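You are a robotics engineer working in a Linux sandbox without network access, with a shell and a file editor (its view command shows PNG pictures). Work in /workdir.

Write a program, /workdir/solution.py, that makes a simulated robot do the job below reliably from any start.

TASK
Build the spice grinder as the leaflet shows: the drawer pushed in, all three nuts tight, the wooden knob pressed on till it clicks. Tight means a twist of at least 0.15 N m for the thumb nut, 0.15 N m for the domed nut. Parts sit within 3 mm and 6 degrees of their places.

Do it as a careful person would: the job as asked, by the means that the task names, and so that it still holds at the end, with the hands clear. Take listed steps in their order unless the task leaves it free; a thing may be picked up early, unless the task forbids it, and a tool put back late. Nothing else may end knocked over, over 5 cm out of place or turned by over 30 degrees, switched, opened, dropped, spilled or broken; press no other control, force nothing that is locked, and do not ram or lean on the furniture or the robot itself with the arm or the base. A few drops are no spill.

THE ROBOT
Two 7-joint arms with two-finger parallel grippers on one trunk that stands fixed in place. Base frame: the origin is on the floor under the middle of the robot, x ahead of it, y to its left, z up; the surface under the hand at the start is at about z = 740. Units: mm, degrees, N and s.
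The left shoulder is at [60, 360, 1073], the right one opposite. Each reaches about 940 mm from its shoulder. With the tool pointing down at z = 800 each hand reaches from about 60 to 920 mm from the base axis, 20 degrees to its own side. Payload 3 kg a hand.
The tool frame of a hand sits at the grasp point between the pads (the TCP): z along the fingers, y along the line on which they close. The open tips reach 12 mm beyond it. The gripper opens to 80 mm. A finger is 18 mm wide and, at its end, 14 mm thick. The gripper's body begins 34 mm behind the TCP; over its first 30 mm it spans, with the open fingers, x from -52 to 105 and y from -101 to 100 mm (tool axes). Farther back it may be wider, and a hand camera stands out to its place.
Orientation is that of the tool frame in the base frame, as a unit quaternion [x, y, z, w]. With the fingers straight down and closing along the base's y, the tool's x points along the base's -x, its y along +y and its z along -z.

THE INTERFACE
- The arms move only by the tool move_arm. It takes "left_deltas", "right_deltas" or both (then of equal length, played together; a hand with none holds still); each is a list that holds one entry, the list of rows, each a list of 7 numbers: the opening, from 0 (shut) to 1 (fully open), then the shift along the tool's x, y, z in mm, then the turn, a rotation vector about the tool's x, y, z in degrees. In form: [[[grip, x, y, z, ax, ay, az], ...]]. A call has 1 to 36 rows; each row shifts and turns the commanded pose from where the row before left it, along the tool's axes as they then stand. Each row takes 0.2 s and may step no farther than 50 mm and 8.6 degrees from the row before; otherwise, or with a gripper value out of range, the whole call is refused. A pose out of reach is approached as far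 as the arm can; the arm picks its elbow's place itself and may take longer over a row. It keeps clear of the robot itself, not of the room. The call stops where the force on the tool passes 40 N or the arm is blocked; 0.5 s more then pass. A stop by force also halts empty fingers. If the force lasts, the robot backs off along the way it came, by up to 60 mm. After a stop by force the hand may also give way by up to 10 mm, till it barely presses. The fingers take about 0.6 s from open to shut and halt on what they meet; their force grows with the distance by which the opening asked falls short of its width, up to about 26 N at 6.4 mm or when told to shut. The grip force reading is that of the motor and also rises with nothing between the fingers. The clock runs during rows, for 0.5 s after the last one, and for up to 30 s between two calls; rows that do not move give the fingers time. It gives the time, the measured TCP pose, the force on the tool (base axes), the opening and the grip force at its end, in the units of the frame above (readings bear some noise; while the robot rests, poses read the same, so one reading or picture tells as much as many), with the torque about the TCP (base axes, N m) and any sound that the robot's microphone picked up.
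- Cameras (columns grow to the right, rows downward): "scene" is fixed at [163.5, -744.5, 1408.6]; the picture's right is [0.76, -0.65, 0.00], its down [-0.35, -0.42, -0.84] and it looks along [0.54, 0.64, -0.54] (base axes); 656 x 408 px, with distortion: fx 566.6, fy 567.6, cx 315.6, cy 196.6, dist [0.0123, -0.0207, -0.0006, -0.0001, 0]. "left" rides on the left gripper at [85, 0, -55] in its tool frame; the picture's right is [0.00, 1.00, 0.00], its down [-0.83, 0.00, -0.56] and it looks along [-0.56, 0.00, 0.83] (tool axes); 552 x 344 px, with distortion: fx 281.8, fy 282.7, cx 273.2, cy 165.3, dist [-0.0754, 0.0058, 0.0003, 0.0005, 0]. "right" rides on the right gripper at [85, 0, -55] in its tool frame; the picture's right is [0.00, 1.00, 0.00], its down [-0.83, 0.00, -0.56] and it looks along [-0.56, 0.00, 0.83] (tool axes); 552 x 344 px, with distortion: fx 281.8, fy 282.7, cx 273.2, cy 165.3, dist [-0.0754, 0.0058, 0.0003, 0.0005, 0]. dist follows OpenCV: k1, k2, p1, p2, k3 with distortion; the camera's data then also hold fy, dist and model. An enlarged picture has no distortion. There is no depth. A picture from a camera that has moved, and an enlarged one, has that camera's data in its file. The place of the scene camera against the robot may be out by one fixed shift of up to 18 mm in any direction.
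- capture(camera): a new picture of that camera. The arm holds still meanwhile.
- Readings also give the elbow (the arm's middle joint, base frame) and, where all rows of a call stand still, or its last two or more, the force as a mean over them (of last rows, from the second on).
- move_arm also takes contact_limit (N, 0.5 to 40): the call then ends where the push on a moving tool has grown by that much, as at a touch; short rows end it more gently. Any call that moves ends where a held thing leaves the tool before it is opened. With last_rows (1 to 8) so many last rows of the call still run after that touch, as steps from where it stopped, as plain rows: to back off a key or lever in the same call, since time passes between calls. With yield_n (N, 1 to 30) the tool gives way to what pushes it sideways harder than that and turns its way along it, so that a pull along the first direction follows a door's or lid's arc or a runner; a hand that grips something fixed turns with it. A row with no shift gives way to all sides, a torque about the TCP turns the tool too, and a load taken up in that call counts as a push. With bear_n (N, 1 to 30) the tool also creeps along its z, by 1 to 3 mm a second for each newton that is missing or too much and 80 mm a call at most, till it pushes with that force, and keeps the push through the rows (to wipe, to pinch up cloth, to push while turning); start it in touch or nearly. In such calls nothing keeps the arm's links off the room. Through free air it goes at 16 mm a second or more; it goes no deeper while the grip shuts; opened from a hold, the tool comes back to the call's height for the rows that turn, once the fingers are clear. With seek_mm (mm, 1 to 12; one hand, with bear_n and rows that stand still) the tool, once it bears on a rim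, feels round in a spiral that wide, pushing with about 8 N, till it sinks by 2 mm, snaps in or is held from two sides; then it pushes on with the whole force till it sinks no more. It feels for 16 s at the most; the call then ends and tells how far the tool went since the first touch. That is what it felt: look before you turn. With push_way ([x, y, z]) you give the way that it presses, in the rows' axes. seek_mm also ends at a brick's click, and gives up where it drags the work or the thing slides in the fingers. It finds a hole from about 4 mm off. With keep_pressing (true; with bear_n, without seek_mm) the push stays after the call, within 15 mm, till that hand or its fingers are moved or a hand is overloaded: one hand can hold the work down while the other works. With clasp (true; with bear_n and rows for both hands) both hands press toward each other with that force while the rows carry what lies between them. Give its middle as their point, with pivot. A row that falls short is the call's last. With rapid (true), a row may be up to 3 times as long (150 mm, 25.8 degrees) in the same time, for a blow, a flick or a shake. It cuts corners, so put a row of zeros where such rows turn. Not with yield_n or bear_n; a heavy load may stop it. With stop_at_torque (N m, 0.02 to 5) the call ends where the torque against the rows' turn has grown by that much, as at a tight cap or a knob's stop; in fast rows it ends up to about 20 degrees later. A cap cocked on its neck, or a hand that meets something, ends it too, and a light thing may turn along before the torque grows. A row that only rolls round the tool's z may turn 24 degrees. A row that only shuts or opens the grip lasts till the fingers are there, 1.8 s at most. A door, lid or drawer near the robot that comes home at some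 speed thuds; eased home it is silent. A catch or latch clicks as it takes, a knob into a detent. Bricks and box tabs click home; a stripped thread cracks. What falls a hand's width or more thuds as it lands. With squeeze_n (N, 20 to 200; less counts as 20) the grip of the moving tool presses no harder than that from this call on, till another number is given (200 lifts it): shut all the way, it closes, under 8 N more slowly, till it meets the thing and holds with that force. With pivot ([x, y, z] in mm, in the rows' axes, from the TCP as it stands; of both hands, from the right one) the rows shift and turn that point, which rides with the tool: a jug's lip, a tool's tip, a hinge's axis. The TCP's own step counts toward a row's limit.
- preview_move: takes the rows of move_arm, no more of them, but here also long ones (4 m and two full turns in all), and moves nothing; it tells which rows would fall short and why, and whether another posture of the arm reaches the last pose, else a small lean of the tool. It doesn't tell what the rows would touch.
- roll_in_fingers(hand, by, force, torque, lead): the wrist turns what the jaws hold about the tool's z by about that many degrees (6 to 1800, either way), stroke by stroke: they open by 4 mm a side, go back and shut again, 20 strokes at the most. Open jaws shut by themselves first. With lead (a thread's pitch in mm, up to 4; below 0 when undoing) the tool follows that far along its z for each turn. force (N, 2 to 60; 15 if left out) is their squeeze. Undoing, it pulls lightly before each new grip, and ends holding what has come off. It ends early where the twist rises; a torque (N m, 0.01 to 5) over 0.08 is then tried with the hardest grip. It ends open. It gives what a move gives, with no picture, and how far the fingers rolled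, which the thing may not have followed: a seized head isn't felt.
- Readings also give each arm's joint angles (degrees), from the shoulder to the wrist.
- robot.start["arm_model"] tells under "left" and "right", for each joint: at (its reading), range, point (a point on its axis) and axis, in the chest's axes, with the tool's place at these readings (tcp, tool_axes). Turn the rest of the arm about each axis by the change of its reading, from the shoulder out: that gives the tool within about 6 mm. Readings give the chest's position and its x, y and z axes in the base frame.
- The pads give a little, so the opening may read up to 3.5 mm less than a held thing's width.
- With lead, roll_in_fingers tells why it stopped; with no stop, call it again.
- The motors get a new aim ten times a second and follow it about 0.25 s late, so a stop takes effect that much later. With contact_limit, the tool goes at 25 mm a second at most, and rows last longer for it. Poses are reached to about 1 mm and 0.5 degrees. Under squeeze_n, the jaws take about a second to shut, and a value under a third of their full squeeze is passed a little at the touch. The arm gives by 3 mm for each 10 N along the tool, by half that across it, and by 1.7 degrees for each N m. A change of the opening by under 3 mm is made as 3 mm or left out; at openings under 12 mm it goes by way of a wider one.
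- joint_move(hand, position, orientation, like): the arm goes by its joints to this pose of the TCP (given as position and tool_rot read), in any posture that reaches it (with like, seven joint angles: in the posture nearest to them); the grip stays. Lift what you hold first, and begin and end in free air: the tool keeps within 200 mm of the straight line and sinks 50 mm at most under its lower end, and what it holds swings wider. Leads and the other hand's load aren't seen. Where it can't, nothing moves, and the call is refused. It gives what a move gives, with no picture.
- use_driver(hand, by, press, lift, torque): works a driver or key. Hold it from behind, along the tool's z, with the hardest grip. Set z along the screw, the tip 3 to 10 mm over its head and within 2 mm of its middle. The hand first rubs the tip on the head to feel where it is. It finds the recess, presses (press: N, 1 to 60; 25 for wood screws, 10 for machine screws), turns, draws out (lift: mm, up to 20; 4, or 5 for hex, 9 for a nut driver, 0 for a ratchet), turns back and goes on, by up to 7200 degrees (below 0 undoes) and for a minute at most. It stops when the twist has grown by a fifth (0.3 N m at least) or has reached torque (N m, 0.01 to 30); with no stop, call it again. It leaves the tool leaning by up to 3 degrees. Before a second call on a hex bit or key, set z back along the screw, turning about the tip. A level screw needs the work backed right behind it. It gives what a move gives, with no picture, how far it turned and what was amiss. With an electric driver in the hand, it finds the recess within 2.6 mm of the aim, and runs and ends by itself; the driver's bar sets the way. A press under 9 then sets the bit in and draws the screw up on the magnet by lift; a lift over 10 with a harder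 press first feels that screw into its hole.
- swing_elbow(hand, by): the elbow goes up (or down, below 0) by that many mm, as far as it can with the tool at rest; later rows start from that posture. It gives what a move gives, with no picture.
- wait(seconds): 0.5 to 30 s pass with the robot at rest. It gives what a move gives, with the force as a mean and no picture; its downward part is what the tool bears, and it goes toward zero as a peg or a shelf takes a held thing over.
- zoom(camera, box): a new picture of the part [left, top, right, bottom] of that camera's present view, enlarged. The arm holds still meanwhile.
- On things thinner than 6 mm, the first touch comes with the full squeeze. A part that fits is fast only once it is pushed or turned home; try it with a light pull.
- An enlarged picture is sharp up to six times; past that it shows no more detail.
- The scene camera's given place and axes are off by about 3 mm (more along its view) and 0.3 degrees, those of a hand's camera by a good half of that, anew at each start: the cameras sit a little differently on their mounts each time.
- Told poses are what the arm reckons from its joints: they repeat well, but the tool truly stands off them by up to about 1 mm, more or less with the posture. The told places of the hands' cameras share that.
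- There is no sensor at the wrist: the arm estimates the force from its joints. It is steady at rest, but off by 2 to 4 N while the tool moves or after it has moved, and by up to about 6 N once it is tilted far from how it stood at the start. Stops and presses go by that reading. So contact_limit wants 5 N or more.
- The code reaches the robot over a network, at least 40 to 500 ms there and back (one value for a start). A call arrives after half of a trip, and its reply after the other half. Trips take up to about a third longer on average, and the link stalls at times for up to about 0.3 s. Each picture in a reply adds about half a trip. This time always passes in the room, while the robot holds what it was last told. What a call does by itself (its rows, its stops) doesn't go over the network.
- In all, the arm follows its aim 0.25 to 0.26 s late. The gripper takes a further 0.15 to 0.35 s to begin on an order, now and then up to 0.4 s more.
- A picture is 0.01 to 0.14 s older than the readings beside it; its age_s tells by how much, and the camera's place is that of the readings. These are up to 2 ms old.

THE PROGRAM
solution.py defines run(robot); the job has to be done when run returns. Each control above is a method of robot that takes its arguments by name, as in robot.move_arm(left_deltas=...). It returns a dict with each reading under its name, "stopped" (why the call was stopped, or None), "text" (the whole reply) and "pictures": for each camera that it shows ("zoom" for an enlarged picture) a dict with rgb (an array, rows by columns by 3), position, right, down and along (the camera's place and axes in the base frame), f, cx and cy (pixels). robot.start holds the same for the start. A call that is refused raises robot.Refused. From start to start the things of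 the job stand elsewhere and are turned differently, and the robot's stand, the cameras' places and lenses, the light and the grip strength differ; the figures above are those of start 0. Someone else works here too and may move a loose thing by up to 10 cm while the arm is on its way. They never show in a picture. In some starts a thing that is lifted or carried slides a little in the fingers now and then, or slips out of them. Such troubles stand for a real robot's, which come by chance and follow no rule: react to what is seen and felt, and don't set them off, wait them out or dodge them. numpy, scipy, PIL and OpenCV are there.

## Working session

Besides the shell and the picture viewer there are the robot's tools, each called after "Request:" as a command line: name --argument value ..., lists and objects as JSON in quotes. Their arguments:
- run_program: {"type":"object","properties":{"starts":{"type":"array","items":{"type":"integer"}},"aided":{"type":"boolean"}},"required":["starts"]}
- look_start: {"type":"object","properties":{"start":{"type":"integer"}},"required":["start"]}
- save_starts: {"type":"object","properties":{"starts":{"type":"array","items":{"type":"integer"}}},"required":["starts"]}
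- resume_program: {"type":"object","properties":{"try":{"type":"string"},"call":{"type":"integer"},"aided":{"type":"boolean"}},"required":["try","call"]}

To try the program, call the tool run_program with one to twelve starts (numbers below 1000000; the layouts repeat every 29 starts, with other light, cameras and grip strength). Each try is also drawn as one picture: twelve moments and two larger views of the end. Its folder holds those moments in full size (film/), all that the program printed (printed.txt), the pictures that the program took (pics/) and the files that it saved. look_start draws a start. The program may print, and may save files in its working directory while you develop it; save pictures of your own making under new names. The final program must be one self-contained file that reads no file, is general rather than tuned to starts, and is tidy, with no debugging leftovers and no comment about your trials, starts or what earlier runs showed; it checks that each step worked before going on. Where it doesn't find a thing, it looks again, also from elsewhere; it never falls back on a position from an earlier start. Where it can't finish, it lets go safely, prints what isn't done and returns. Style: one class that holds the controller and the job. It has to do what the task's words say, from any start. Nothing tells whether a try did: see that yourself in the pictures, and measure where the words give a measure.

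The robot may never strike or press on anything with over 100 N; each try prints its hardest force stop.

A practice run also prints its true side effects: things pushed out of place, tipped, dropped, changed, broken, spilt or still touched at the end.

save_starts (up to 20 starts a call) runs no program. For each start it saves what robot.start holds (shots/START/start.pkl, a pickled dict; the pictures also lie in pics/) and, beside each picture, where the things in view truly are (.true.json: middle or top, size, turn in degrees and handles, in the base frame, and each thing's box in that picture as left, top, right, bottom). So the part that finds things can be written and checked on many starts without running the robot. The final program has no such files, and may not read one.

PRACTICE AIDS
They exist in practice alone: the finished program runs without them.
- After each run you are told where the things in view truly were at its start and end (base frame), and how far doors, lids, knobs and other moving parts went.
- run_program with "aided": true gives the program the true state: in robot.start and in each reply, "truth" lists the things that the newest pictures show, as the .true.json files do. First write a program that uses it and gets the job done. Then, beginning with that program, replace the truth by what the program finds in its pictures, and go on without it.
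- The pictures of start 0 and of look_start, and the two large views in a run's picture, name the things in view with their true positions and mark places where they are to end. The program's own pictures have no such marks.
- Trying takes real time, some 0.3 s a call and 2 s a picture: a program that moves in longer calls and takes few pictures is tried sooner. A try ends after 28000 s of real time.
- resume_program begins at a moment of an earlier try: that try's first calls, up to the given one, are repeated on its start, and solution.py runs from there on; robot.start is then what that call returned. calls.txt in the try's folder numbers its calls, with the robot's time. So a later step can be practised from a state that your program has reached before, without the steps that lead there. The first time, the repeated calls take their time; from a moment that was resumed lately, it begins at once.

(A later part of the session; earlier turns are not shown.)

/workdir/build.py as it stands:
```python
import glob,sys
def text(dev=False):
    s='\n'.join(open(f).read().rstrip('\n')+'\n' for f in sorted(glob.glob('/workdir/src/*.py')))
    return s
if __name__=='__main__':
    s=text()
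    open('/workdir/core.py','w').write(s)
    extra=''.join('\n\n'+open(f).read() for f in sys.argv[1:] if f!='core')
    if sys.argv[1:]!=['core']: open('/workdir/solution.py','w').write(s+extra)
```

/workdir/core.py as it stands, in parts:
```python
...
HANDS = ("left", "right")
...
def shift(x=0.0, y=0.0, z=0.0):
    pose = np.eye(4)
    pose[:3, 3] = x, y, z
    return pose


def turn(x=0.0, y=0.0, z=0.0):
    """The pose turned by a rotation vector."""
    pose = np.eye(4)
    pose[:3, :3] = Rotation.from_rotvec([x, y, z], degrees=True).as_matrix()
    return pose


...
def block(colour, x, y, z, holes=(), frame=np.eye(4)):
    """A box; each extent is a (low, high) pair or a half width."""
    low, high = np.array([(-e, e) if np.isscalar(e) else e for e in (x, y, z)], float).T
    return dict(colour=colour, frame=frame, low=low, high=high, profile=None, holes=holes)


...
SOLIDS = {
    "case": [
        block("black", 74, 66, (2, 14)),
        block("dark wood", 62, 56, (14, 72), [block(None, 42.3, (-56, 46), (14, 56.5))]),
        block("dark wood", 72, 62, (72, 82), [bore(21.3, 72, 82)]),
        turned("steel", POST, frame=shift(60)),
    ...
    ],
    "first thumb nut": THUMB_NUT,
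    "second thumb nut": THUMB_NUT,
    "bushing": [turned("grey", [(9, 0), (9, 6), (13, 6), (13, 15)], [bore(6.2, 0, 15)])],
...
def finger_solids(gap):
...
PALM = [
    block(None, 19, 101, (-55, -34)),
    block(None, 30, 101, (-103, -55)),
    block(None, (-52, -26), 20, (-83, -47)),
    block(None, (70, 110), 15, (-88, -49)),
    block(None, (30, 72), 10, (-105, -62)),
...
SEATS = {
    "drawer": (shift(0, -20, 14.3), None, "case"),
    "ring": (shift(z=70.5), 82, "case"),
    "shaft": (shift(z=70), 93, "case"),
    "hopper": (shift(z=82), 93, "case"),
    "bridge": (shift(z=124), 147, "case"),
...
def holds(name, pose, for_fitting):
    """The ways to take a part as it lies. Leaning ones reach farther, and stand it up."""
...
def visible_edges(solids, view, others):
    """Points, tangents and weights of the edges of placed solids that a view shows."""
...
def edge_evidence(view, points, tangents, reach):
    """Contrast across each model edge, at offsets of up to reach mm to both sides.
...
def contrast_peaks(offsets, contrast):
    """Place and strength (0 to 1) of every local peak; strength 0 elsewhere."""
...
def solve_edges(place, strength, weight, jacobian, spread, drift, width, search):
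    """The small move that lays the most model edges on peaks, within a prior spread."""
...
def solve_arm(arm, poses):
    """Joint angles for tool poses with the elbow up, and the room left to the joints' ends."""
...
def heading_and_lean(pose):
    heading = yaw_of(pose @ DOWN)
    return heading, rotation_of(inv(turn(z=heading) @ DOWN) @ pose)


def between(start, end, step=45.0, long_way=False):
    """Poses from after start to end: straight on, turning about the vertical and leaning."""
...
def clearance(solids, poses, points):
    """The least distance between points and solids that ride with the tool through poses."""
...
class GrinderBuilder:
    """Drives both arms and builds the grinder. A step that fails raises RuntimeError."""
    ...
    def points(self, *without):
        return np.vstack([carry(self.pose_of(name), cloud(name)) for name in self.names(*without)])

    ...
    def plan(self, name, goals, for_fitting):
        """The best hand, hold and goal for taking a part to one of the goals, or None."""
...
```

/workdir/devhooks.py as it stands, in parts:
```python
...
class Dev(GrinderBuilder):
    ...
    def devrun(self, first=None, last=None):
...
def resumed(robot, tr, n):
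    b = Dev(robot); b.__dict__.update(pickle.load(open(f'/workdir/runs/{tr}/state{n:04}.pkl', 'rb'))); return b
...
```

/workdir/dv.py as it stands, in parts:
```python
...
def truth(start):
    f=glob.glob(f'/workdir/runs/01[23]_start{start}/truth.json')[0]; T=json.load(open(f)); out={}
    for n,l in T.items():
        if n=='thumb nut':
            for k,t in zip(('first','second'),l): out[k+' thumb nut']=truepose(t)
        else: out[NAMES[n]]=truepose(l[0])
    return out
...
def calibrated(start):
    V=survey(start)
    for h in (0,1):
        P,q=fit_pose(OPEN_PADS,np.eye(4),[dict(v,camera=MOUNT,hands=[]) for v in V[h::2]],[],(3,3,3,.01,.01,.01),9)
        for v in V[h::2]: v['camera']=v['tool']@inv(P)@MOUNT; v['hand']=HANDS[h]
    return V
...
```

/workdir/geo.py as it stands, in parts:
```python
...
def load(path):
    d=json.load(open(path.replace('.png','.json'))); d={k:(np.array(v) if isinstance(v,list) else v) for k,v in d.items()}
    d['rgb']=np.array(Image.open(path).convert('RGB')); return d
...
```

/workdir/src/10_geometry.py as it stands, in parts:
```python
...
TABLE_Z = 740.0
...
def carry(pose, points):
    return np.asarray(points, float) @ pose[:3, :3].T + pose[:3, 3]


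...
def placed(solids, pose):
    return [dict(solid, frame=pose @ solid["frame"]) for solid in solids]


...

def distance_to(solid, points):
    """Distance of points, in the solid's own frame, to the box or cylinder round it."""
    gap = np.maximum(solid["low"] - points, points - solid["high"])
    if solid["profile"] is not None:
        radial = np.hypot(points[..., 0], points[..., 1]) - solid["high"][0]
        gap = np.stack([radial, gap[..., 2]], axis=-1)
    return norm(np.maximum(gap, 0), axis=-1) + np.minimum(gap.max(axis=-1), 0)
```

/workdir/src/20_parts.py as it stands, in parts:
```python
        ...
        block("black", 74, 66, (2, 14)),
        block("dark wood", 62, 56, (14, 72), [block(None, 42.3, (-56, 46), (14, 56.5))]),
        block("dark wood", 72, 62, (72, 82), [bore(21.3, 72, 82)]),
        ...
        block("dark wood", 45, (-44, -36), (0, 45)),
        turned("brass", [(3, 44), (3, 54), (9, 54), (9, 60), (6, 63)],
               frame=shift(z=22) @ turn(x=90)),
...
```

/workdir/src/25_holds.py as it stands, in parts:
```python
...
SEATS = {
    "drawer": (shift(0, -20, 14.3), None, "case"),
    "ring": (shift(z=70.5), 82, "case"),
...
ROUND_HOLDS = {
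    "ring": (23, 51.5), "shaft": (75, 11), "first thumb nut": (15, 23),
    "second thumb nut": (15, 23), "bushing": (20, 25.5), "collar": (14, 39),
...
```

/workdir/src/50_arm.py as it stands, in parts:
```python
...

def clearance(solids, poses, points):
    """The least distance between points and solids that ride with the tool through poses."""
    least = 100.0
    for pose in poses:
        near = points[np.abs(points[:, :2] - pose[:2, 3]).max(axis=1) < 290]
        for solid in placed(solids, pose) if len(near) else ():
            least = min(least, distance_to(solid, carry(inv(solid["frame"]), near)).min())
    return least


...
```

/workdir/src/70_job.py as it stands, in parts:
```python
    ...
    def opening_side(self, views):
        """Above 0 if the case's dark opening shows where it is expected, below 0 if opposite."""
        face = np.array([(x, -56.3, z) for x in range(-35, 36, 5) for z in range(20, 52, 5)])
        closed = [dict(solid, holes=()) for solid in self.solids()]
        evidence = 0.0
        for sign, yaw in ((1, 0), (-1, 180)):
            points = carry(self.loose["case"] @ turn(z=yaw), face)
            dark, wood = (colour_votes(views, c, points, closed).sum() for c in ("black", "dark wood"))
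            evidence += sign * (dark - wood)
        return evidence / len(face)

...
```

View /workdir/m1.png

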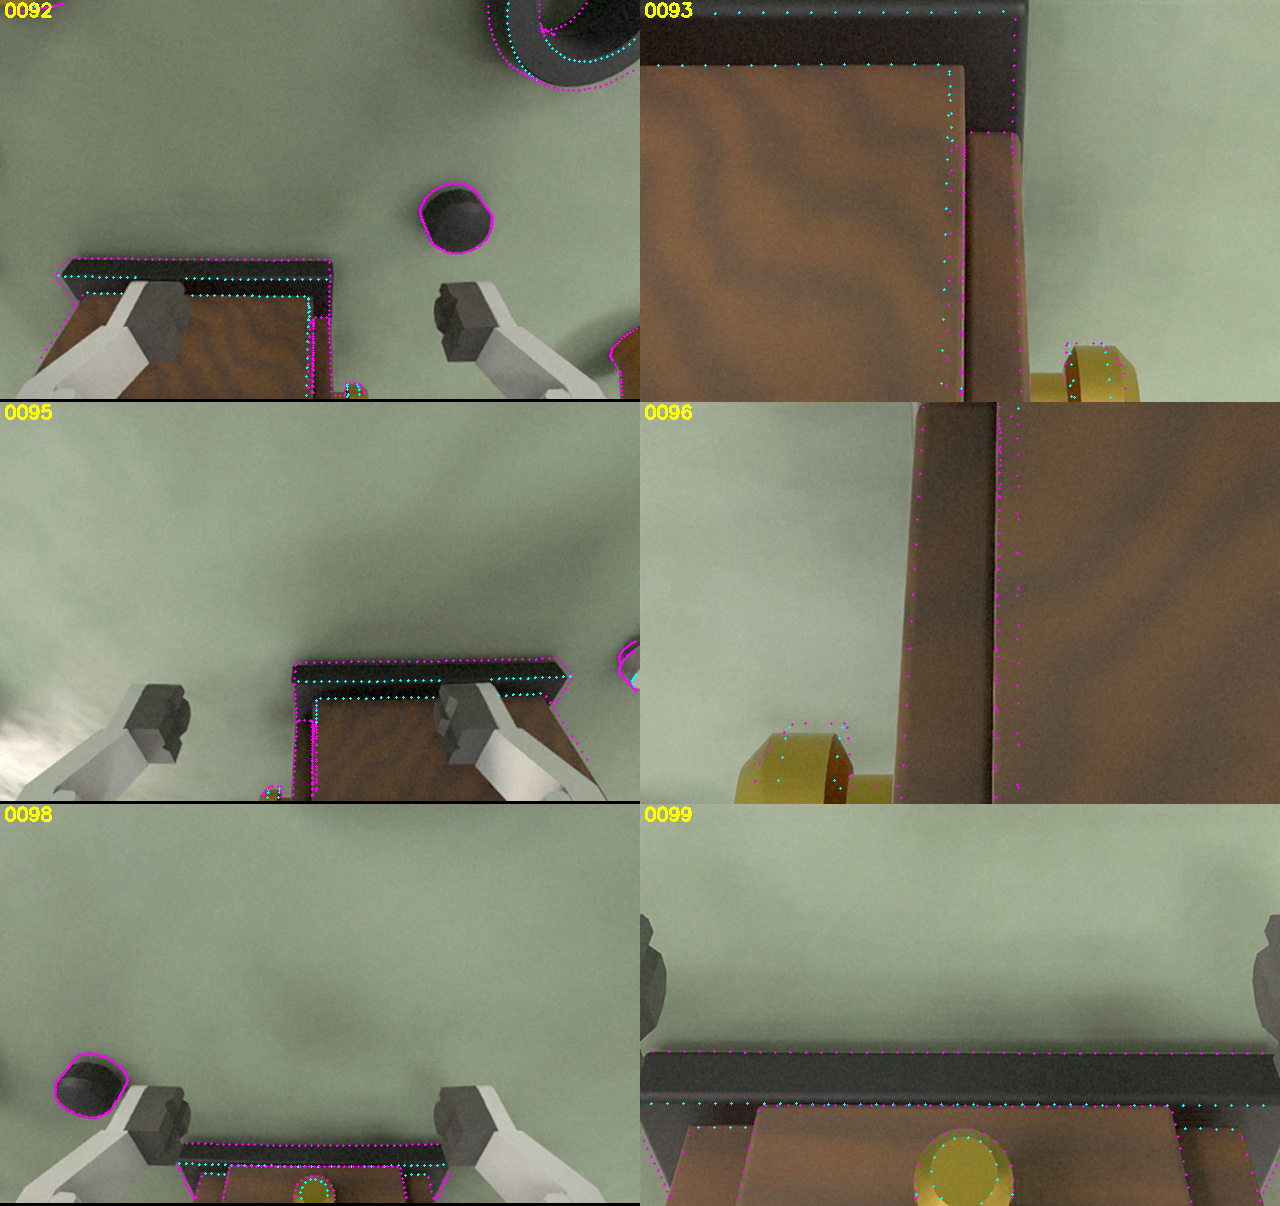

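```bash
cd /workdir && python - <<'E'
p='src/20_parts.py'; s=open(p).read()
s=s.replace('block("dark wood", 62, 56, (14, 72), [block(None, 42.3, (-56, 46), (14, 56.5))])','block("dark wood", 62, 58, (14, 72), [block(None, 42.3, (-58, 46), (14, 56.5))])')
s=s.replace('[(3, 44), (3, 54), (9, 54), (9, 60), (6, 63)]','[(4, 44), (4, 53), (8.7, 53), (8.7, 60), (6, 63.5)]')
open(p,'w').write(s)
p='src/25_holds.py'; s=open(p).read()
s=s.replace('shift(0, -20, 14.3)','shift(0, -22.3, 14.5)'); open(p,'w').write(s)
p='src/70_job.py'; s=open(p).read()
s=s.replace('(x, -56.3, z)','(x, -58.3, z)'); open(p,'w').write(s)
E
cat > e1.py <<'E'
VERBOSE=True
def run(robot):
    resumed(robot,'016_start1',46).devrun(first='drawer')
E
python build.py devhooks.py e1.py
```

```text
(no output)
```

Request:
resume_program --try "016_start1" --call 46 --aided true

```text
start 1: the program ran to its end; ended at 339 s after 103 calls; force stops 0; side effects: none; picture: runs/021_start1/film.png
truly, at the start (base frame, mm): spice grinder case middle [707.0, 21.0, 813.0], turned -96.0 degrees; grinder drawer middle [674.0, 173.0, 762.0], turned -89.0 degrees; grinding ring middle [474.0, 0.0, 751.0], turned 90.0 degrees; cone shaft middle [759.0, 292.0, 791.0], turned -108.0 degrees; copper hopper middle [505.0, 264.0, 761.0], turned 15.0 degrees; iron bridge middle [729.0, -166.0, 754.0], turned -102.0 degrees; white bushing middle [835.0, 12.0, 747.0], turned -68.0 degrees; notched collar middle [745.0, -362.0, 744.0], turned 55.0 degrees; red crank middle [596.0, -285.0, 752.0], turned 74.0 degrees; thumb nut middle [529.0, -314.0, 747.0], turned 17.0 degrees; thumb nut middle [579.0, -118.0, 747.0], turned 94.0 degrees; domed nut middle [546.0, 50.0, 749.0], turned 24.0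 degrees; wooden knob middle [504.0, -146.0, 754.0], turned -142.0 degrees; grinder parts rest middle [702.0, -160.0, 745.0], turned -102.0 degrees; leaflet middle [909.0, -348.0, 873.0], turned -90.0 degrees
truly, at the end (base frame, mm): spice grinder case middle [699.0, 41.0, 813.0], turned -136.0 degrees; grinder drawer middle [684.0, 56.0, 776.0], turned -136.0 degrees; grinding ring middle [459.0, 0.0, 751.0], turned 89.0 degrees; cone shaft middle [759.0, 292.0, 791.0], turned -108.0 degrees; copper hopper middle [505.0, 264.0, 761.0], turned 15.0 degrees; iron bridge middle [729.0, -166.0, 754.0], turned -102.0 degrees; white bushing middle [835.0, 12.0, 747.0], turned -68.0 degrees; notched collar middle [745.0, -362.0, 744.0], turned 55.0 degrees; red crank middle [596.0, -285.0, 752.0], turned 74.0 degrees; thumb nut middle [529.0, -314.0, 747.0], turned 17.0 degrees; thumb nut middle [579.0, -118.0, 747.0], turned 94.0 degrees; domed nut middle [546.0, 50.0, 749.0], turned 24.0 degrees; wooden knob middle [504.0, -146.0, 754.0], turned -142.0 degrees; grinder parts rest middle [702.0, -160.0, 745.0], turned -102.0 degrees
FAILED ring
```

```bash
cd /workdir && cat runs/021_start1/log.txt | tail -n +18 | cut -c1-210
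```

```text
   #61 113s l {} p[628.7, 451.8, 796.4] F[-0.4, -0.6, -2.3] gap 4.5  
  gap 4.5
   #62 124s l {} p[710.5, 85.6, 941.6] F[-0.6, 0.8, -2.0] gap 4.5  
  see #63 case: OK q0.66 c0.44 [699.09  40.04 738.99] y-135.41 t0.24 moved(tool) [ 0.63 -1.49  1.01] [ 0.07 -0.23  0.14] true-err [-0.05 -0.69 -0.51] yaw -136.0 tilt 0
   #64 128s l {} p[609.2, 186.5, 798.6] F[-0.7, 0.8, -0.9] gap 4.5  
  see #65 drawer: OK q0.60 c0.48 [596.93 143.36 762.38] y-135.45 t0.22 moved(tool) [ 0.07 -0.02  0.33] [-0.09  0.47  0.06] true-err [ 0.97 -1.72 -1.12] yaw -135.0 tilt 0
   #66 129s l {} p[617.2, 179.0, 790.1] F[0.9, 0.5, -1.4] gap 4.5  
   #67 129s l {} p[617.3, 179.0, 790.0] F[0.8, 0.2, -1.5] gap 4.5  
   #68 130s l {} p[617.2, 178.9, 789.7] F[0.7, -0.5, -1.7] gap 4.5  
   #69 131s l {} p[616.3, 179.7, 790.7] F[0.8, -0.6, -2.1] gap 4.5  
   #70 132s l {} p[617.2, 179.0, 790.1] F[0.1, -0.4, -2.0] gap 4.5  
   #71 132s l {} p[617.1, 179.0, 789.8] F[-0.1, -0.5, -2.1] gap 4.5  
   #72 133s l {} p[617.2, 179.0, 789.9] F[-0.1, -0.4, -2.1] gap 4.5  
   #73 134s l {} p[616.3, 179.7, 790.7] F[-0.1, -0.4, -1.9] gap 4.5  
  settle 8 calls err [ 0.8  -0.03 -0.59] [-0.02  0.14 -0.06]
   #74 138s l {'contact_limit': 6} p[663.1, 132.1, 789.6] F[0.0, 1.2, -1.1] gap 4.5  
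   #75 139s l {} p[663.0, 132.1, 789.7] F[-0.3, 0.8, -0.3] gap 13.4  
   #76 140s l {} p[662.2, 132.1, 834.5] F[0.6, 0.7, -1.1] gap 13.4  
   #77 141s l {} p[591.8, 149.3, 837.6] F[0.4, -0.2, -0.4] gap 0.0  
   #78 143s l {} p[592.4, 148.3, 783.5] F[0.6, -1.3, -0.5] gap 0.0  
   #79 148s l {'contact_limit': 7} p[632.9, 107.1, 783.1] F[-0.1, 0.0, -0.9] gap 0.0 stopped in row 21 (left hand): the force on the tool changed by as much as was asked; the  
   #80 149s l {} p[624.5, 115.3, 783.0] F[1.5, -0.5, -0.5] gap 0.0  
   #81 150s l {} p[623.8, 115.5, 832.9] F[0.6, -1.4, -2.5] gap 79.4  
  see #82 case: OK q0.76 c0.60 [700.81  38.27 738.09] y-135.51 t0.48 moved(tool) [-2.46 -0.04  0.9 ] [ 0.02 -0.25  0.1 ] true-err [ 1.46 -2.22 -1.41] yaw -136.0 tilt 0
  see #83 drawer: OK q0.69 c0.67 [685.02  54.66 753.28] y-135.52 t0.18 moved(tool) [ 0.33  0.21 -0.87] [0.   0.31 0.01] true-err [ 1.01 -1.27 -0.22] yaw -136.0 tilt 0
  confirm drawer True [-0.21 -0.33  0.87] y-0.01 t0.32
== ring (call 83, 150 s, real 38)
 pick ring left at [474.   0. 764.] heading -0 lean [-0.  0.  0.]
   #84 183s l {} p[474.0, 0.6, 976.3] F[0.8, 0.7, -0.7] gap 68.5  
   #86 185s l {} p[474.3, 1.1, 808.9] F[0.6, -0.7, -0.5] gap 68.5  
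  see #87 ring: OK q0.55 c0.50 [474.1    0.41 739.58] y0.00 t0.05 moved(tool) [-0.3   0.1   1.54] [ 0.01  0.03 -0.  ] true-err [ 0.11  0.41 -0.42] yaw 90.0 tilt 0
   #88 186s l {} p[474.4, 0.4, 802.5] F[0.4, 0.8, -0.6] gap 68.5  
  settle 1 calls err [-0.3  -0.01  0.08] [ 0.   -0.34  0.23]
   #89 188s l {'contact_limit': 10} p[473.1, 0.1, 762.5] F[0.6, 0.7, 1.1] gap 68.5  
   #90 189s l {} p[473.6, 0.0, 762.8] F[0.4, -0.3, -0.4] gap 68.5  
   #91 190s l {} p[474.6, 1.5, 762.9] F[0.5, 0.0, -0.7] gap 68.5  
   #92 190s l {} p[475.0, -0.0, 761.8] F[0.8, 0.3, -0.6] gap 68.5  
   #93 191s l {} p[473.9, 0.7, 762.7] F[-0.4, 0.7, -0.9] gap 68.5  
  settle 4 calls err [ 0.2   0.29 -0.12] [-0.46 -0.11 -0.34]
   #94 193s l {} p[473.6, 0.5, 762.7] F[-0.6, 0.8, -0.8] gap 51.5  
   #95 194s l {} p[474.1, 0.4, 784.6] F[0.0, -0.2, -1.6] gap 51.5  
  gap 51.5
 put down [460.   0. 740.] y0.00 t0.00
   #96 195s l {} p[459.8, -0.1, 781.2] F[1.4, -0.2, -2.0] gap 51.5  
  see #97 ring: OK q0.60 c0.60 [461.52  -0.14 757.14] y-0.23 t0.36 moved(tool) [-1.82 -0.03  1.05] [ 0.25 -0.49  0.  ] true-err [ 1.47 -0.09 -0.86] yaw 89.0 tilt 1
   #98 196s l {} p[458.3, -0.3, 776.6] F[0.7, -1.0, -1.1] gap 51.5  
  settle 1 calls err [ 0.09 -0.23 -0.54] [ 0.25 -0.26 -0.34]
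   #99 198s l {'contact_limit': 6} p[458.5, -0.4, 762.8] F[0.7, 0.7, 0.4] gap 51.5  
   #100 200s l {} p[458.5, -0.3, 762.8] F[1.1, 0.3, -1.3] gap 60.5  
   #101 201s l {} p[457.6, -0.3, 806.9] F[0.1, -0.2, -1.3] gap 60.5  
 pick ring right at [460.  -0. 763.] heading -0 lean [ 0.  0. -0.]
   #102 229s l {} p[430.0, 501.0, 1038.1] F[0.1, -0.9, -0.6] gap 60.5  
   #103 233s r {} p[459.7, -0.0, 974.9] F[0.2, 0.2, -0.3] gap 68.8  
   #105 235s r {} p[461.2, -1.0, 808.1] F[0.2, -0.4, 0.8] gap 68.8  
  see #106 ring: OK q0.62 c0.52 [459.71  -0.01 739.67] y-0.23 t0.04 moved(tool) [0.37 0.29 0.33] [0.03 0.01 0.  ] true-err [ 1.71 -0.   -0.33] yaw 89.0 tilt 0
   #107 236s r {} p[459.6, 0.2, 802.8] F[1.0, -0.6, 1.6] gap 68.8  
  settle 1 calls err [ 0.11  0.21 -0.13] [0.   0.   0.34]
   #108 238s r {'contact_limit': 10} p[459.8, 0.3, 762.6] F[0.8, -1.3, 1.3] gap 68.8  
  settle 0 calls err [-0.09  0.31  0.07] [ 0.11  0.11 -0.  ]
   #109 240s r {} p[459.9, 0.1, 762.5] F[0.9, -1.1, 1.2] gap 51.5  
   #110 241s r {} p[459.4, 0.0, 784.4] F[0.0, -1.3, -1.7] gap 51.5  
  gap 51.5
 put down [460.   0. 740.] y0.00 t0.00
   #111 243s r {} p[460.3, 0.4, 780.4] F[0.4, -0.4, -0.3] gap 51.5  
  see #112 ring: OK q0.62 c0.65 [461.3    0.49 757.88] y-0.11 t0.72 moved(tool) [-1.    0.09 -0.48] [-0.1  -0.71 -0.  ] true-err [ 2.17  0.47 -0.12] yaw 89.0 tilt 0
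   #113 244s r {} p[459.1, 0.2, 774.7] F[0.6, -0.5, -2.2] gap 51.5  
   #114 244s r {} p[459.2, -0.1, 774.5] F[0.8, 0.3, -1.3] gap 51.5  
  settle 2 calls err [ 0.08 -0.05  0.03] [0.24 0.32 0.23]
   #115 246s r {'contact_limit': 6} p[460.4, -0.1, 762.0] F[1.7, 1.1, 0.4] gap 51.5 stopped in row 5 (right hand): the force on the tool changed by as much as was asked; the  
   #116 248s r {} p[459.6, -0.9, 762.0] F[1.3, 0.1, 1.1] gap 60.5  
   #117 249s r {} p[460.1, -0.9, 807.2] F[0.7, 0.4, -0.8] gap 60.5  
 pick ring right at [461.  -0. 763.] heading -0 lean [0. 0. 0.]
   #118 277s r {} p[461.4, 1.7, 974.5] F[0.3, -0.6, 0.3] gap 68.5  
   #120 279s r {} p[460.7, -0.2, 807.9] F[-0.3, -0.6, 0.6] gap 68.5  
  see #121 ring: OK q0.63 c0.52 [459.54  -0.69 739.82] y-0.23 t0.02 moved(tool) [ 1.64 -0.68  0.17] [ 0.02 -0.    0.  ] true-err [ 1.54  0.32 -0.18] yaw 89.0 tilt 0
   #122 280s r {} p[459.2, -1.5, 803.0] F[0.6, 1.7, 1.8] gap 68.5  
   #123 280s r {} p[459.9, -0.4, 803.2] F[0.4, -0.2, 0.8] gap 68.5  
  settle 2 calls err [-0.36  0.29 -0.38] [ 0.11 -0.11  0.34]
   #124 283s r {'contact_limit': 10} p[460.1, -0.0, 762.3] F[0.4, -1.0, 0.9] gap 68.5  
   #125 284s r {} p[459.2, -0.4, 762.4] F[0.6, -0.1, -0.3] gap 68.5  
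  settle 1 calls err [0.34 0.28 0.42] [-0.11  0.34 -0.12]
   #126 285s r {} p[458.9, -0.8, 762.3] F[-0.1, 1.1, -0.3] gap 51.8  
   #127 286s r {} p[459.3, -1.3, 784.7] F[-0.1, 0.1, -3.0] gap 51.8  
  gap 51.8
 put down [460.   0. 740.] y0.00 t0.00
   #128 288s r {} p[460.2, 0.4, 780.6] F[0.4, 0.6, -1.8] gap 51.8  
  see #129 ring: OK q0.60 c0.61 [461.45   0.26 757.76] y-0.11 t0.79 moved(tool) [-1.21 -0.04 -0.15] [ 0.18 -0.56  0.  ] true-err [ 2.32  0.34 -0.24] yaw 89.0 tilt 1
   #130 289s r {} p[459.0, -0.4, 775.1] F[0.7, -0.6, -0.8] gap 51.8  
  settle 1 calls err [ 0.02 -0.37 -0.24] [-0.16  0.01  0.11]
   #131 290s r {'contact_limit': 6} p[458.3, 0.3, 762.6] F[-0.2, 0.7, 2.2] gap 51.8  
   #132 292s r {} p[458.5, 0.5, 761.6] F[0.8, -1.0, 1.1] gap 60.8  
   #133 293s r {} p[459.0, 0.6, 806.1] F[1.0, 0.2, -1.5] gap 60.8  
 pick ring left at [459.   0. 763.] heading -0 lean [0. 0. 0.]
   #134 320s r {} p[429.8, -501.0, 1038.5] F[2.1, 0.1, -0.2] gap 60.8  
   #135 324s l {} p[459.8, 0.2, 974.8] F[0.6, -0.3, -1.4] gap 68.5  
   #137 326s l {} p[459.3, 0.8, 808.2] F[0.6, 0.3, -0.4] gap 68.5  
  see #138 ring: OK q0.60 c0.49 [457.99   0.15 738.94] y-0.00 t0.13 moved(tool) [ 1.33 -0.24  1.06] [-0.01  0.13 -0.  ] true-err [ 1.02  0.15 -1.06] yaw 89.0 tilt 0
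   #139 327s l {} p[457.4, 0.2, 802.1] F[0.2, 0.3, -1.3] gap 68.5  
  settle 1 calls err [ 0.59  0.05 -0.16] [-0.34 -0.11  0.11]
   #140 329s l {'contact_limit': 10} p[459.0, 0.2, 761.3] F[0.0, -0.3, -0.4] gap 68.5  
   #141 330s l {} p[457.7, -0.3, 762.7] F[0.3, 0.0, -2.2] gap 68.5  
  settle 1 calls err [ 0.29 -0.45 -0.76] [ 0.34 -0.23 -0.35]
   #142 331s l {} p[457.2, 0.0, 762.2] F[0.5, -1.0, -2.3] gap 51.5  
   #143 333s l {} p[457.2, -0.1, 784.1] F[0.5, 0.4, -3.5] gap 51.5  
  gap 51.5
 put down [460.   0. 740.] y0.00 t0.00
   #144 334s l {} p[460.8, 0.3, 781.2] F[0.0, 0.8, -2.0] gap 51.5  
  see #145 ring: OK q0.60 c0.65 [462.49   0.36 758.38] y-0.12 t1.27 moved(tool) [-1.51  0.06 -0.17] [ 0.04 -0.81  0.  ] true-err [ 1.25 -0.63 -1.62] yaw 89.0 tilt 1
   #146 335s l {} p[458.7, -0.3, 774.4] F[1.1, 0.5, -2.9] gap 51.5  
  settle 1 calls err [ 0.11 -0.22  0.45] [0.04 0.45 0.12]
   #147 336s l {'contact_limit': 6} p[459.5, -0.6, 761.6] F[-0.8, 0.2, -1.9] gap 51.5  
   #148 338s l {} p[459.5, -0.7, 761.6] F[-0.9, 0.1, -1.1] gap 60.5  
   #149 339s l {} p[459.4, 0.1, 805.6] F[1.1, 0.0, -1.9] gap 60.5  
Traceback (most recent call last):
  File "solution.py", line 1489, in devrun
    try: step()
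         ~~~~^^
  File "solution.py", line 1308, in fit_part
    seat = self.take(name)
  File "solution.py", line 1200, in take
    raise RuntimeError(f"no hold was found for the {name}")
RuntimeError: no hold was found for the ring
```

```bash
cd /workdir && cat >> dv.py <<'E'
def offline(run,n,start=1):
    st=pickle.load(open(f'/workdir/shots/{start}/start.pkl','rb'))
    class R: pass
    r=R(); r.start=st
    b=GrinderBuilder(r); b.__dict__.update(pickle.load(open(glob.glob(f'/workdir/runs/{run}*/state{n:04}.pkl')[0],'rb'))); return b
E
cat > t5.py <<'E'
from dv import *
b=offline('021',83)
name='ring'; case=b.loose['case']; seat=SEATS[name][0]; pts=b.points(name)
way=holds(name,b.loose[name],True)[0]
for yaw in range(0,180,15):
    T=case@seat@turn(z=yaw)@way['grasp']; w=between(T@shift(z=-45),T,16); f=finger_solids(way['width']+9)
    print(yaw,round(heading_and_lean(T)[0]),round(clearance(PALM,w,pts),1),round(clearance(f,w,pts),1),[solve_arm(b.arms[h],[T])[1].round() for h in HANDS])
import cProfile
cProfile.run("b.plan(name,[(case@seat@turn(z=y),0) for y in range(0,360,15)],True)",sort='cumtime')
E
OMP_NUM_THREADS=1 python t5.py | head -40 | cut -c1-150
```

```text
0 -136 5.2 -0.5 [array([49.]), array([19.])]
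15 -121 3.2 -0.5 [array([49.]), array([4.])]
30 -106 7.2 -0.5 [array([49.]), array([-11.])]
45 -91 9.9 -0.5 [array([49.]), array([-6.])]
60 -76 1.5 -0.5 [array([49.]), array([9.])]
75 -61 -6.2 -0.5 [array([49.]), array([24.])]
90 -46 -8.5 -0.5 [array([49.]), array([35.])]
105 -31 -6.2 -0.5 [array([49.]), array([35.])]
120 -16 1.5 -0.5 [array([49.]), array([35.])]
135 -1 9.9 -0.5 [array([49.]), array([35.])]
150 14 7.2 -0.5 [array([49.]), array([35.])]
165 29 3.2 -0.5 [array([49.]), array([35.])]
         513140 function calls (513136 primitive calls) in 5.349 seconds

   Ordered by: cumulative time

   ncalls  tottime  percall  cumtime  percall filename:lineno(function)
        1    0.000    0.000    5.349    5.349 {built-in method builtins.exec}
        1    0.000    0.000    5.348    5.348 <string>:1(<module>)
        1    0.008    0.008    5.348    5.348 core.py:901(plan)
        4    0.002    0.000    5.111    1.278 core.py:887(strain)
      218    0.217    0.001    4.976    0.023 core.py:725(clearance)
     3651    0.662    0.000    3.821    0.001 core.py:192(distance_to)
    21176    3.444    0.000    3.444    0.000 {method 'reduce' of 'numpy.ufunc' objects}
     4321    0.004    0.000    2.572    0.001 {method 'max' of 'numpy.ndarray' objects}
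     4321    0.002    0.000    2.568    0.001 _methods.py:41(_amax)
     3834    0.119    0.000    0.978    0.000 _linalg.py:2623(norm)
     4516    0.454    0.000    0.457    0.000 core.py:37(carry)
     2228    0.013    0.000    0.214    0.000 core.py:709(heading_and_lean)
     2228    0.039    0.000    0.146    0.000 core.py:41(rotation_of)
        4    0.012    0.003    0.109    0.027 core.py:685(solve_arm)
     5881    0.039    0.000    0.083    0.000 _linalg.py:557(inv)
     2348    0.037    0.000    0.075    0.000 numeric.py:2373(isclose)
      120    0.024    0.000    0.070    0.001 core.py:671(arm_motion)
       85    0.005    0.000    0.039    0.000 core.py:714(between)
      840    0.010    0.000    0.034    0.000 numeric.py:1556(cross)
     9397    0.011    0.000    0.031    0.000 fromnumeric.py:89(_wrapreduction_any_all)
     2910    0.023    0.000    0.030    0.000 core.py:30(turn)
     7049    0.005    0.000    0.029    0.000 fromnumeric.py:2589(all)
     2520    0.006    0.000    0.022    0.000 numeric.py:1482(moveaxis)
```

```bash
cd /workdir && python - <<'E'
p='src/25_holds.py'; s=open(p).read()
s=s.replace('"ring": (23, 51.5)','"ring": (25.5, 51.5)'); open(p,'w').write(s)
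p='src/10_geometry.py'; s=open(p).read()
old=s[s.index('def distance_to'):]
new='''def distance_to(solid, points):
    """Distance of points, in the solid's own frame, to the box or cylinder round it."""
    x, y, z = np.maximum(solid["low"] - points, points - solid["high"]).T
    if solid["profile"] is not None:
        x, y = np.hypot(*points.T[:2]) - solid["high"][0], z
        z = np.full_like(y, -np.inf)
    outside = np.sqrt(sum(np.maximum(gap, 0) ** 2 for gap in (x, y, z)))
    return outside + np.minimum(np.maximum(x, np.maximum(y, z)), 0)


def corners_of(solids):
    return np.vstack([carry(s["frame"], list(itertools.product(*zip(s["low"], s["high"]))))
                      for s in solids])
'''
s=s.replace(old,new); open(p,'w').write(s)
p='src/50_arm.py'; s=open(p).read()
old=s[s.index('def clearance'):]
new='''def clearance(solids, poses, points, enough=20.0):
    """The least distance between points and solids that ride with the tool through poses."""
    least, corners = enough, corners_of(solids)
    for pose in poses:
        near, box = points, carry(pose, corners)
        for axis in (2, 0, 1):
            along = near[:, axis]
            near = near[(along > box[:, axis].min() - enough) & (along < box[:, axis].max() + enough)]
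        for solid in placed(solids, pose) if len(near) else ():
            least = min(least, distance_to(solid, carry(inv(solid["frame"]), near)).min())
    return least


def lowest(solids, pose):
    """The height over the table of the lowest corner of solids at a pose."""
    return carry(pose, corners_of(solids))[:, 2].min() - TABLE_Z
'''
s=s.replace(old,new); open(p,'w').write(s)
E
OMP_NUM_THREADS=1 python t5.py | head -26 | cut -c1-150
cat > e1.py <<'E'
VERBOSE=False
def run(robot):
    resumed(robot,'021_start1',83).devrun(first='ring')
E
python build.py devhooks.py e1.py
```

```text
0 -136 5.1 2.0 [array([50.]), array([19.])]
15 -121 3.2 2.0 [array([50.]), array([4.])]
30 -106 7.2 2.0 [array([50.]), array([-11.])]
45 -91 10.8 2.0 [array([50.]), array([-6.])]
60 -76 4.0 2.0 [array([50.]), array([9.])]
75 -61 -6.2 1.9 [array([50.]), array([24.])]
90 -46 -10.0 -0.2 [array([50.]), array([35.])]
105 -31 -6.2 1.9 [array([50.]), array([35.])]
120 -16 4.0 2.0 [array([50.]), array([35.])]
135 -1 10.8 2.0 [array([50.]), array([35.])]
150 14 7.2 2.0 [array([50.]), array([35.])]
165 29 3.2 2.0 [array([50.]), array([35.])]
         455525 function calls (455521 primitive calls) in 0.551 seconds

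   Ordered by: cumulative time

   ncalls  tottime  percall  cumtime  percall filename:lineno(function)
        1    0.000    0.000    0.551    0.551 {built-in method builtins.exec}
        1    0.000    0.000    0.550    0.550 <string>:1(<module>)
        1    0.009    0.009    0.550    0.550 core.py:908(plan)
        4    0.002    0.000    0.356    0.089 core.py:894(strain)
     2252    0.012    0.000    0.205    0.000 core.py:715(heading_and_lean)
      218    0.075    0.000    0.186    0.001 core.py:731(clearance)
     2252    0.037    0.000    0.140    0.000 core.py:41(rotation_of)
        4    0.013    0.003    0.113    0.028 core.py:691(solve_arm)
     2372    0.036    0.000    0.072    0.000 numeric.py:2373(isclose)
```

Request:
resume_program --try "021_start1" --call 83 --aided true

```text
start 1: the program ran to its end; ended at 233 s after 67 calls; force stops 0; side effects: none; picture: runs/022_start1/film.png
truly, at the start (base frame, mm): spice grinder case middle [707.0, 21.0, 813.0], turned -96.0 degrees; grinder drawer middle [674.0, 173.0, 762.0], turned -89.0 degrees; grinding ring middle [474.0, 0.0, 751.0], turned 90.0 degrees; cone shaft middle [759.0, 292.0, 791.0], turned -108.0 degrees; copper hopper middle [505.0, 264.0, 761.0], turned 15.0 degrees; iron bridge middle [729.0, -166.0, 754.0], turned -102.0 degrees; white bushing middle [835.0, 12.0, 747.0], turned -68.0 degrees; notched collar middle [745.0, -362.0, 744.0], turned 55.0 degrees; red crank middle [596.0, -285.0, 752.0], turned 74.0 degrees; thumb nut middle [529.0, -314.0, 747.0], turned 17.0 degrees; thumb nut middle [579.0, -118.0, 747.0], turned 94.0 degrees; domed nut middle [546.0, 50.0, 749.0], turned 24.0 degrees; wooden knob middle [504.0, -146.0, 754.0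], turned -142.0 degrees; grinder parts rest middle [702.0, -160.0, 745.0], turned -102.0 degrees; leaflet middle [909.0, -348.0, 873.0], turned -90.0 degrees
truly, at the end (base frame, mm): spice grinder case middle [699.0, 41.0, 813.0], turned -136.0 degrees; grinder drawer middle [684.0, 56.0, 776.0], turned -136.0 degrees; grinding ring middle [700.0, 40.0, 821.0], turned 90.0 degrees; cone shaft middle [700.0, 40.0, 861.0], turned -98.0 degrees; iron bridge middle [729.0, -166.0, 754.0], turned -102.0 degrees; white bushing middle [835.0, 12.0, 747.0], turned -68.0 degrees; notched collar middle [745.0, -362.0, 744.0], turned 55.0 degrees; red crank middle [596.0, -285.0, 752.0], turned 74.0 degrees; thumb nut middle [529.0, -314.0, 747.0], turned 17.0 degrees; thumb nut middle [579.0, -118.0, 747.0], turned 94.0 degrees; wooden knob middle [504.0, -146.0, 754.0], turned -142.0 degrees; grinder parts rest middle [702.0, -160.0, 745.0], turned -102.0 degrees
FAILED shaft
```

```bash
cd /workdir && cat runs/022_start1/log.txt | cut -c1-210
```

```text
== ring (call 83, 150 s, real 25)
 pick ring left at [474.   0. 767.] heading -0 lean [-0.  0.  0.]
  see #87 ring: OK q0.57 c0.48 [474.41   0.26 739.4 ] y-0.00 t0.13 moved(tool) [-0.61 -0.02  1.73] [-0.01  0.11 -0.  ] true-err [ 0.43  0.26 -0.6 ] yaw 90.0 tilt 0
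   #89 159s l {'contact_limit': 10} p[473.6, -0.3, 765.5] F[0.4, 0.2, -0.3] gap 68.5  
  settle 8 calls err [ 0.81 -0.16  0.1 ] [ 0.23 -0.11 -0.23]
  gap 51.5
  see #101 case: OK q0.75 c0.56 [698.83  40.16 738.52] y-135.54 t0.20 moved(tool) [ 1.99  1.87 -0.45] [-0.2   0.23  0.03] true-err [-0.23 -0.58 -0.98] yaw -136.0 tilt 0
  see #102 ring: OK q0.64 c0.68 [703.76  39.35 892.55] y-0.57 t1.18 moved(tool) [-2.39 -0.02  1.87] [ 0.29 -0.72  0.  ] true-err [ 2.55  0.45 -1.45] yaw 89.0 tilt 0
  see #107 case: OK q0.85 c0.61 [698.96  40.38 739.3 ] y-135.67 t0.15 moved(tool) [-0.13  0.23 -0.78] [-0.06  0.07  0.13] true-err [ 0.   -0.43 -0.2 ] yaw -136.0 tilt 0
  see #108 ring: OK q0.60 c0.71 [697.94  40.45 828.53] y-0.57 t0.13 moved(tool) [ 0.44  0.03 -0.31] [-0.07  0.24 -0.  ] true-err [ 1.94 -0.57 -1.47] yaw 89.0 tilt 1
  settle 8 calls err [ 0.59 -0.35 -0.53] [-0.27 -0.05 -0.09]
   #117 184s l {'contact_limit': 6} p[697.8, 40.7, 835.8] F[1.6, 0.4, -2.1] gap 51.5 stopped in row 6 (left hand): the force on the tool changed by as much as was asked; the c 
  see #120 case: OK q0.84 c0.59 [698.71  40.12 739.11] y-135.65 t0.20 moved(tool) [ 0.24 -0.26  0.2 ] [ 0.04  0.03 -0.02] true-err [-0.2  -0.64 -0.39] yaw -136.0 tilt 0
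  see #121 ring: OK q0.79 c0.65 [698.49  40.59 807.89] y-0.65 t0.24 moved(tool) [0.29 0.24 1.71] [-0.04 -0.26 -0.  ] true-err [ 0.46 -0.38 -2.11] yaw 88.0 tilt 0
  confirm ring True [-0.3   0.24 -1.71] y-0.00 t0.26
== shaft (call 121, 186 s, real 46)
 pick shaft left at [758. 292. 815.] heading -0 lean [ 0. -0.  0.]
  see #125 shaft: OK q0.49 c0.47 [757.27 291.93 740.61] y-0.02 t0.14 moved(tool) [ 0.71  0.36 -0.19] [0.05 0.09 0.01] true-err [-1.85 -0.    1.1 ] yaw -108.0 tilt 0
   #127 194s l {'contact_limit': 10} p[757.2, 292.1, 814.5] F[-0.3, -0.4, 0.4] gap 27.5  
  gap 10.9
  see #131 case: OK q0.77 c0.57 [698.43  39.82 738.79] y-135.67 t0.23 moved(tool) [ 0.28 -0.31  0.32] [0.01 0.06 0.02] true-err [-0.42 -0.93 -0.71] yaw -136.0 tilt 0
  see #131 shaft: OK q0.67 c0.48 [699.6   39.62 898.93] y-0.69 t0.59 moved(tool) [-1.3  -0.37 -0.53] [ 0.34 -0.31  0.  ] true-err [-0.27  0.13  0.43] yaw -108.0 tilt 1
  see #136 case: OK q0.79 c0.58 [698.67  39.76 739.14] y-135.58 t0.26 moved(tool) [-0.24 -0.06 -0.34] [ 0.04 -0.02 -0.09] true-err [-0.2  -0.94 -0.36] yaw -136.0 tilt 0
  see #136 shaft: OK q0.63 c0.38 [697.85  40.25 840.14] y-0.68 t0.94 moved(tool) [ 0.65 -0.08 -0.71] [0.14 0.48 0.  ] true-err [-0.58 -0.12  0.64] yaw -108.0 tilt 1
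  settle 8 calls err [-0.04 -0.4  -0.31] [-0.11 -0.28  0.22]
   #145 212s l {'contact_limit': 6} p[697.9, 40.0, 885.0] F[-0.3, -0.8, 0.5] gap 10.9 stopped in row 10 (left hand): the force on the tool changed by as much as was asked; the  
   #146 229s l {'bear_n': 9, 'seek_mm': 4} p[698.7, 39.6, 884.1] F[-0.9, 0.5, 6.2] gap 10.9  the left tool went since the first touch: [0.8, 0.0, -0.4]
  see #149 case: OK q0.80 c0.64 [698.53  39.9  738.58] y-135.58 t0.27 moved(tool) [0.14 0.14 0.56] [-0.    0.03  0.  ] true-err [-0.3  -0.8  -0.92] yaw -136.0 tilt 0
  see #150 shaft: OK q0.59 c0.43 [700.8   39.71 810.25] y-0.58 t2.59 moved(tool) [-2.11 -0.46 -1.67] [ 0.04 -2.71 -0.01] true-err [-1.51 -0.02  0.69] yaw -98.0 tilt 0
  confirm shaft False [ 2.11 -0.46  1.67] y-0.00 t2.71
Traceback (most recent call last):
  File "solution.py", line 1496, in devrun
    try: step()
         ~~~~^^
  File "solution.py", line 1320, in fit_part
    raise RuntimeError(f"the {name} is not seated")
RuntimeError: the shaft is not seated
```

```bash
cd /workdir && cat > t6.py <<'E'
from dv import *
out=[]
for st in range(20):
    V=calibrated(st); T=truth(st)
    solids=[s for n,P in T.items() if n in ('case','drawer','hopper','ring','bridge','collar','first thumb nut','second thumb nut','bushing') for s in placed(SOLIDS[n],P)]
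    others=[s for n,P in T.items() if n in ('leaflet','rest','crank','shaft') for s in placed(SOLIDS[n],P)]
    for h in (0,1):
        # one correction D (tool frame) for all views of a hand: camera = tool @ D @ fix
        D=np.eye(4); drift=np.zeros(6); spread=np.array([3,3,3,.5,.5,.5])
        for span in (4,2.5,2.5):
            found=[]
            for v in V[h::2]:
                w=dict(v,camera=v['tool']@D@inv(v['tool'])@v['camera'])
                for s in [solids[i:i+1] for i in range(len(solids))]:
                    p,t,k=visible_edges(s,w,solids+others)
                    if len(p)<5: continue
                    o,c,side=edge_evidence(w,p,t,span)
                    R=v['tool'][:3,:3]; lev=np.radians(np.cross(p-v['tool'][:3,3],side))
                    found.append((*contrast_peaks(o,c),k,-np.hstack([side@R,lev@R])))
            pl,sg,wt,J=(np.concatenate(c) for c in zip(*found))
            step,sup=solve_edges(pl,sg,wt,J,spread*10,drift,span/6,False); drift+=step
            D=shift(*step[:3])@turn(*step[3:])@D
        print(st,h,drift,round(sup.mean(),2),flush=True); out.append(drift)
out=np.array(out); print('mean',out.mean(0),'median',np.median(out,0),'sd',out.std(0)); print(out[::2].mean(0),out[1::2].mean(0))
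E
OMP_NUM_THREADS=1 python t6.py
```

```text
0 0 [-1.85 -0.87 -1.98 -0.25  0.25 -0.11] 0.39
0 1 [-2.24  0.77 -0.7   0.37  0.27 -0.36] 0.33
1 0 [-2.07 -0.5  -2.05 -0.27  0.39 -0.01] 0.4
1 1 [-1.34  0.4  -0.55  0.17  0.4   0.05] 0.4
2 0 [-1.9  -1.62 -2.39 -0.03  0.53 -0.16] 0.36
2 1 [-0.67  0.82 -0.81  0.29 -0.01 -0.13] 0.35
3 0 [-0.94 -0.12 -2.74 -0.08  0.35 -0.04] 0.39
3 1 [-0.31  0.58  0.34 -0.12  0.18 -0.25] 0.39
4 0 [-1.34 -0.25 -0.58  0.05  0.38  0.04] 0.35
4 1 [-0.26 -0.03 -0.02  0.26  0.09 -0.09] 0.35
5 0 [ 1.66 -0.88 -0.6  -0.1   0.15 -0.12] 0.36
5 1 [ 1.26  1.99 -0.12  0.23  0.04  0.1 ] 0.33
6 0 [-1.05  0.99 -1.4  -0.   -0.07  0.02] 0.4
6 1 [-1.02  0.29 -1.14  0.18  0.11  0.13] 0.34
7 0 [-1.79  1.79 -1.44  0.22  0.02 -0.08] 0.39
7 1 [-1.46  1.16 -0.97  0.35 -0.19  0.11] 0.39
8 0 [-0.59 -1.24 -2.08  0.11  0.04 -0.29] 0.36
8 1 [-2.77  0.85 -2.33  0.41  0.69  0.09] 0.29
9 0 [-1.39  0.82 -2.8   0.25  0.23  0.  ] 0.3
9 1 [-0.55 -0.65 -0.82 -0.13  0.04 -0.21] 0.38
10 0 [-1.35  1.12 -2.01  0.22 -0.03 -0.04] 0.38
10 1 [-0.6   1.98  0.69 -0.01 -0.03  0.05] 0.37
11 0 [-1.31  1.22 -0.86  0.13  0.14 -0.12] 0.34
11 1 [-2.34 -0.37 -1.82  0.19  0.38 -0.13] 0.34
12 0 [ 0.05  0.99 -0.09 -0.11  0.03 -0.03] 0.39
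12 1 [-0.1   1.13 -0.17  0.07 -0.06 -0.03] 0.43
13 0 [-0.27 -1.85 -2.12 -0.43  0.1  -0.04] 0.34
13 1 [ 0.1   1.08 -0.26  0.05 -0.2   0.19] 0.34
14 0 [-3.2   0.11 -2.71 -0.03  0.65  0.09] 0.4
14 1 [-3.09  0.94 -2.24  0.13  0.59  0.09] 0.36
15 0 [ 0.19  1.64 -1.45  0.07 -0.05  0.1 ] 0.35
15 1 [-2.47  0.46 -1.9   0.02  0.46 -0.12] 0.38
16 0 [-0.3  -0.22 -0.48  0.17 -0.3   0.11] 0.41
16 1 [-1.59 -0.19 -0.38  0.1   0.14  0.2 ] 0.34
17 0 [-2.93  1.54 -2.72 -0.03  0.76  0.11] 0.38
17 1 [-2.13 -0.27 -0.7   0.08  0.48  0.08] 0.35
18 0 [ 0.16  0.82 -0.46 -0.09 -0.15 -0.09] 0.38
18 1 [-0.86 -1.04 -0.06  0.03  0.17 -0.18] 0.35
19 0 [-0.99 -0.39 -2.78 -0.21  0.02 -0.04] 0.39
19 1 [-1.05 -0.02 -0.34  0.02 -0.18 -0.09] 0.38
mean [-1.12  0.33 -1.2   0.06  0.17 -0.03] median [-1.05  0.43 -0.92  0.06  0.12 -0.03] sd [1.09 0.96 0.98 0.18 0.26 0.13]
[-1.06  0.16 -1.69 -0.02  0.17 -0.03] [-1.17  0.5  -0.72  0.13  0.17 -0.02]
```

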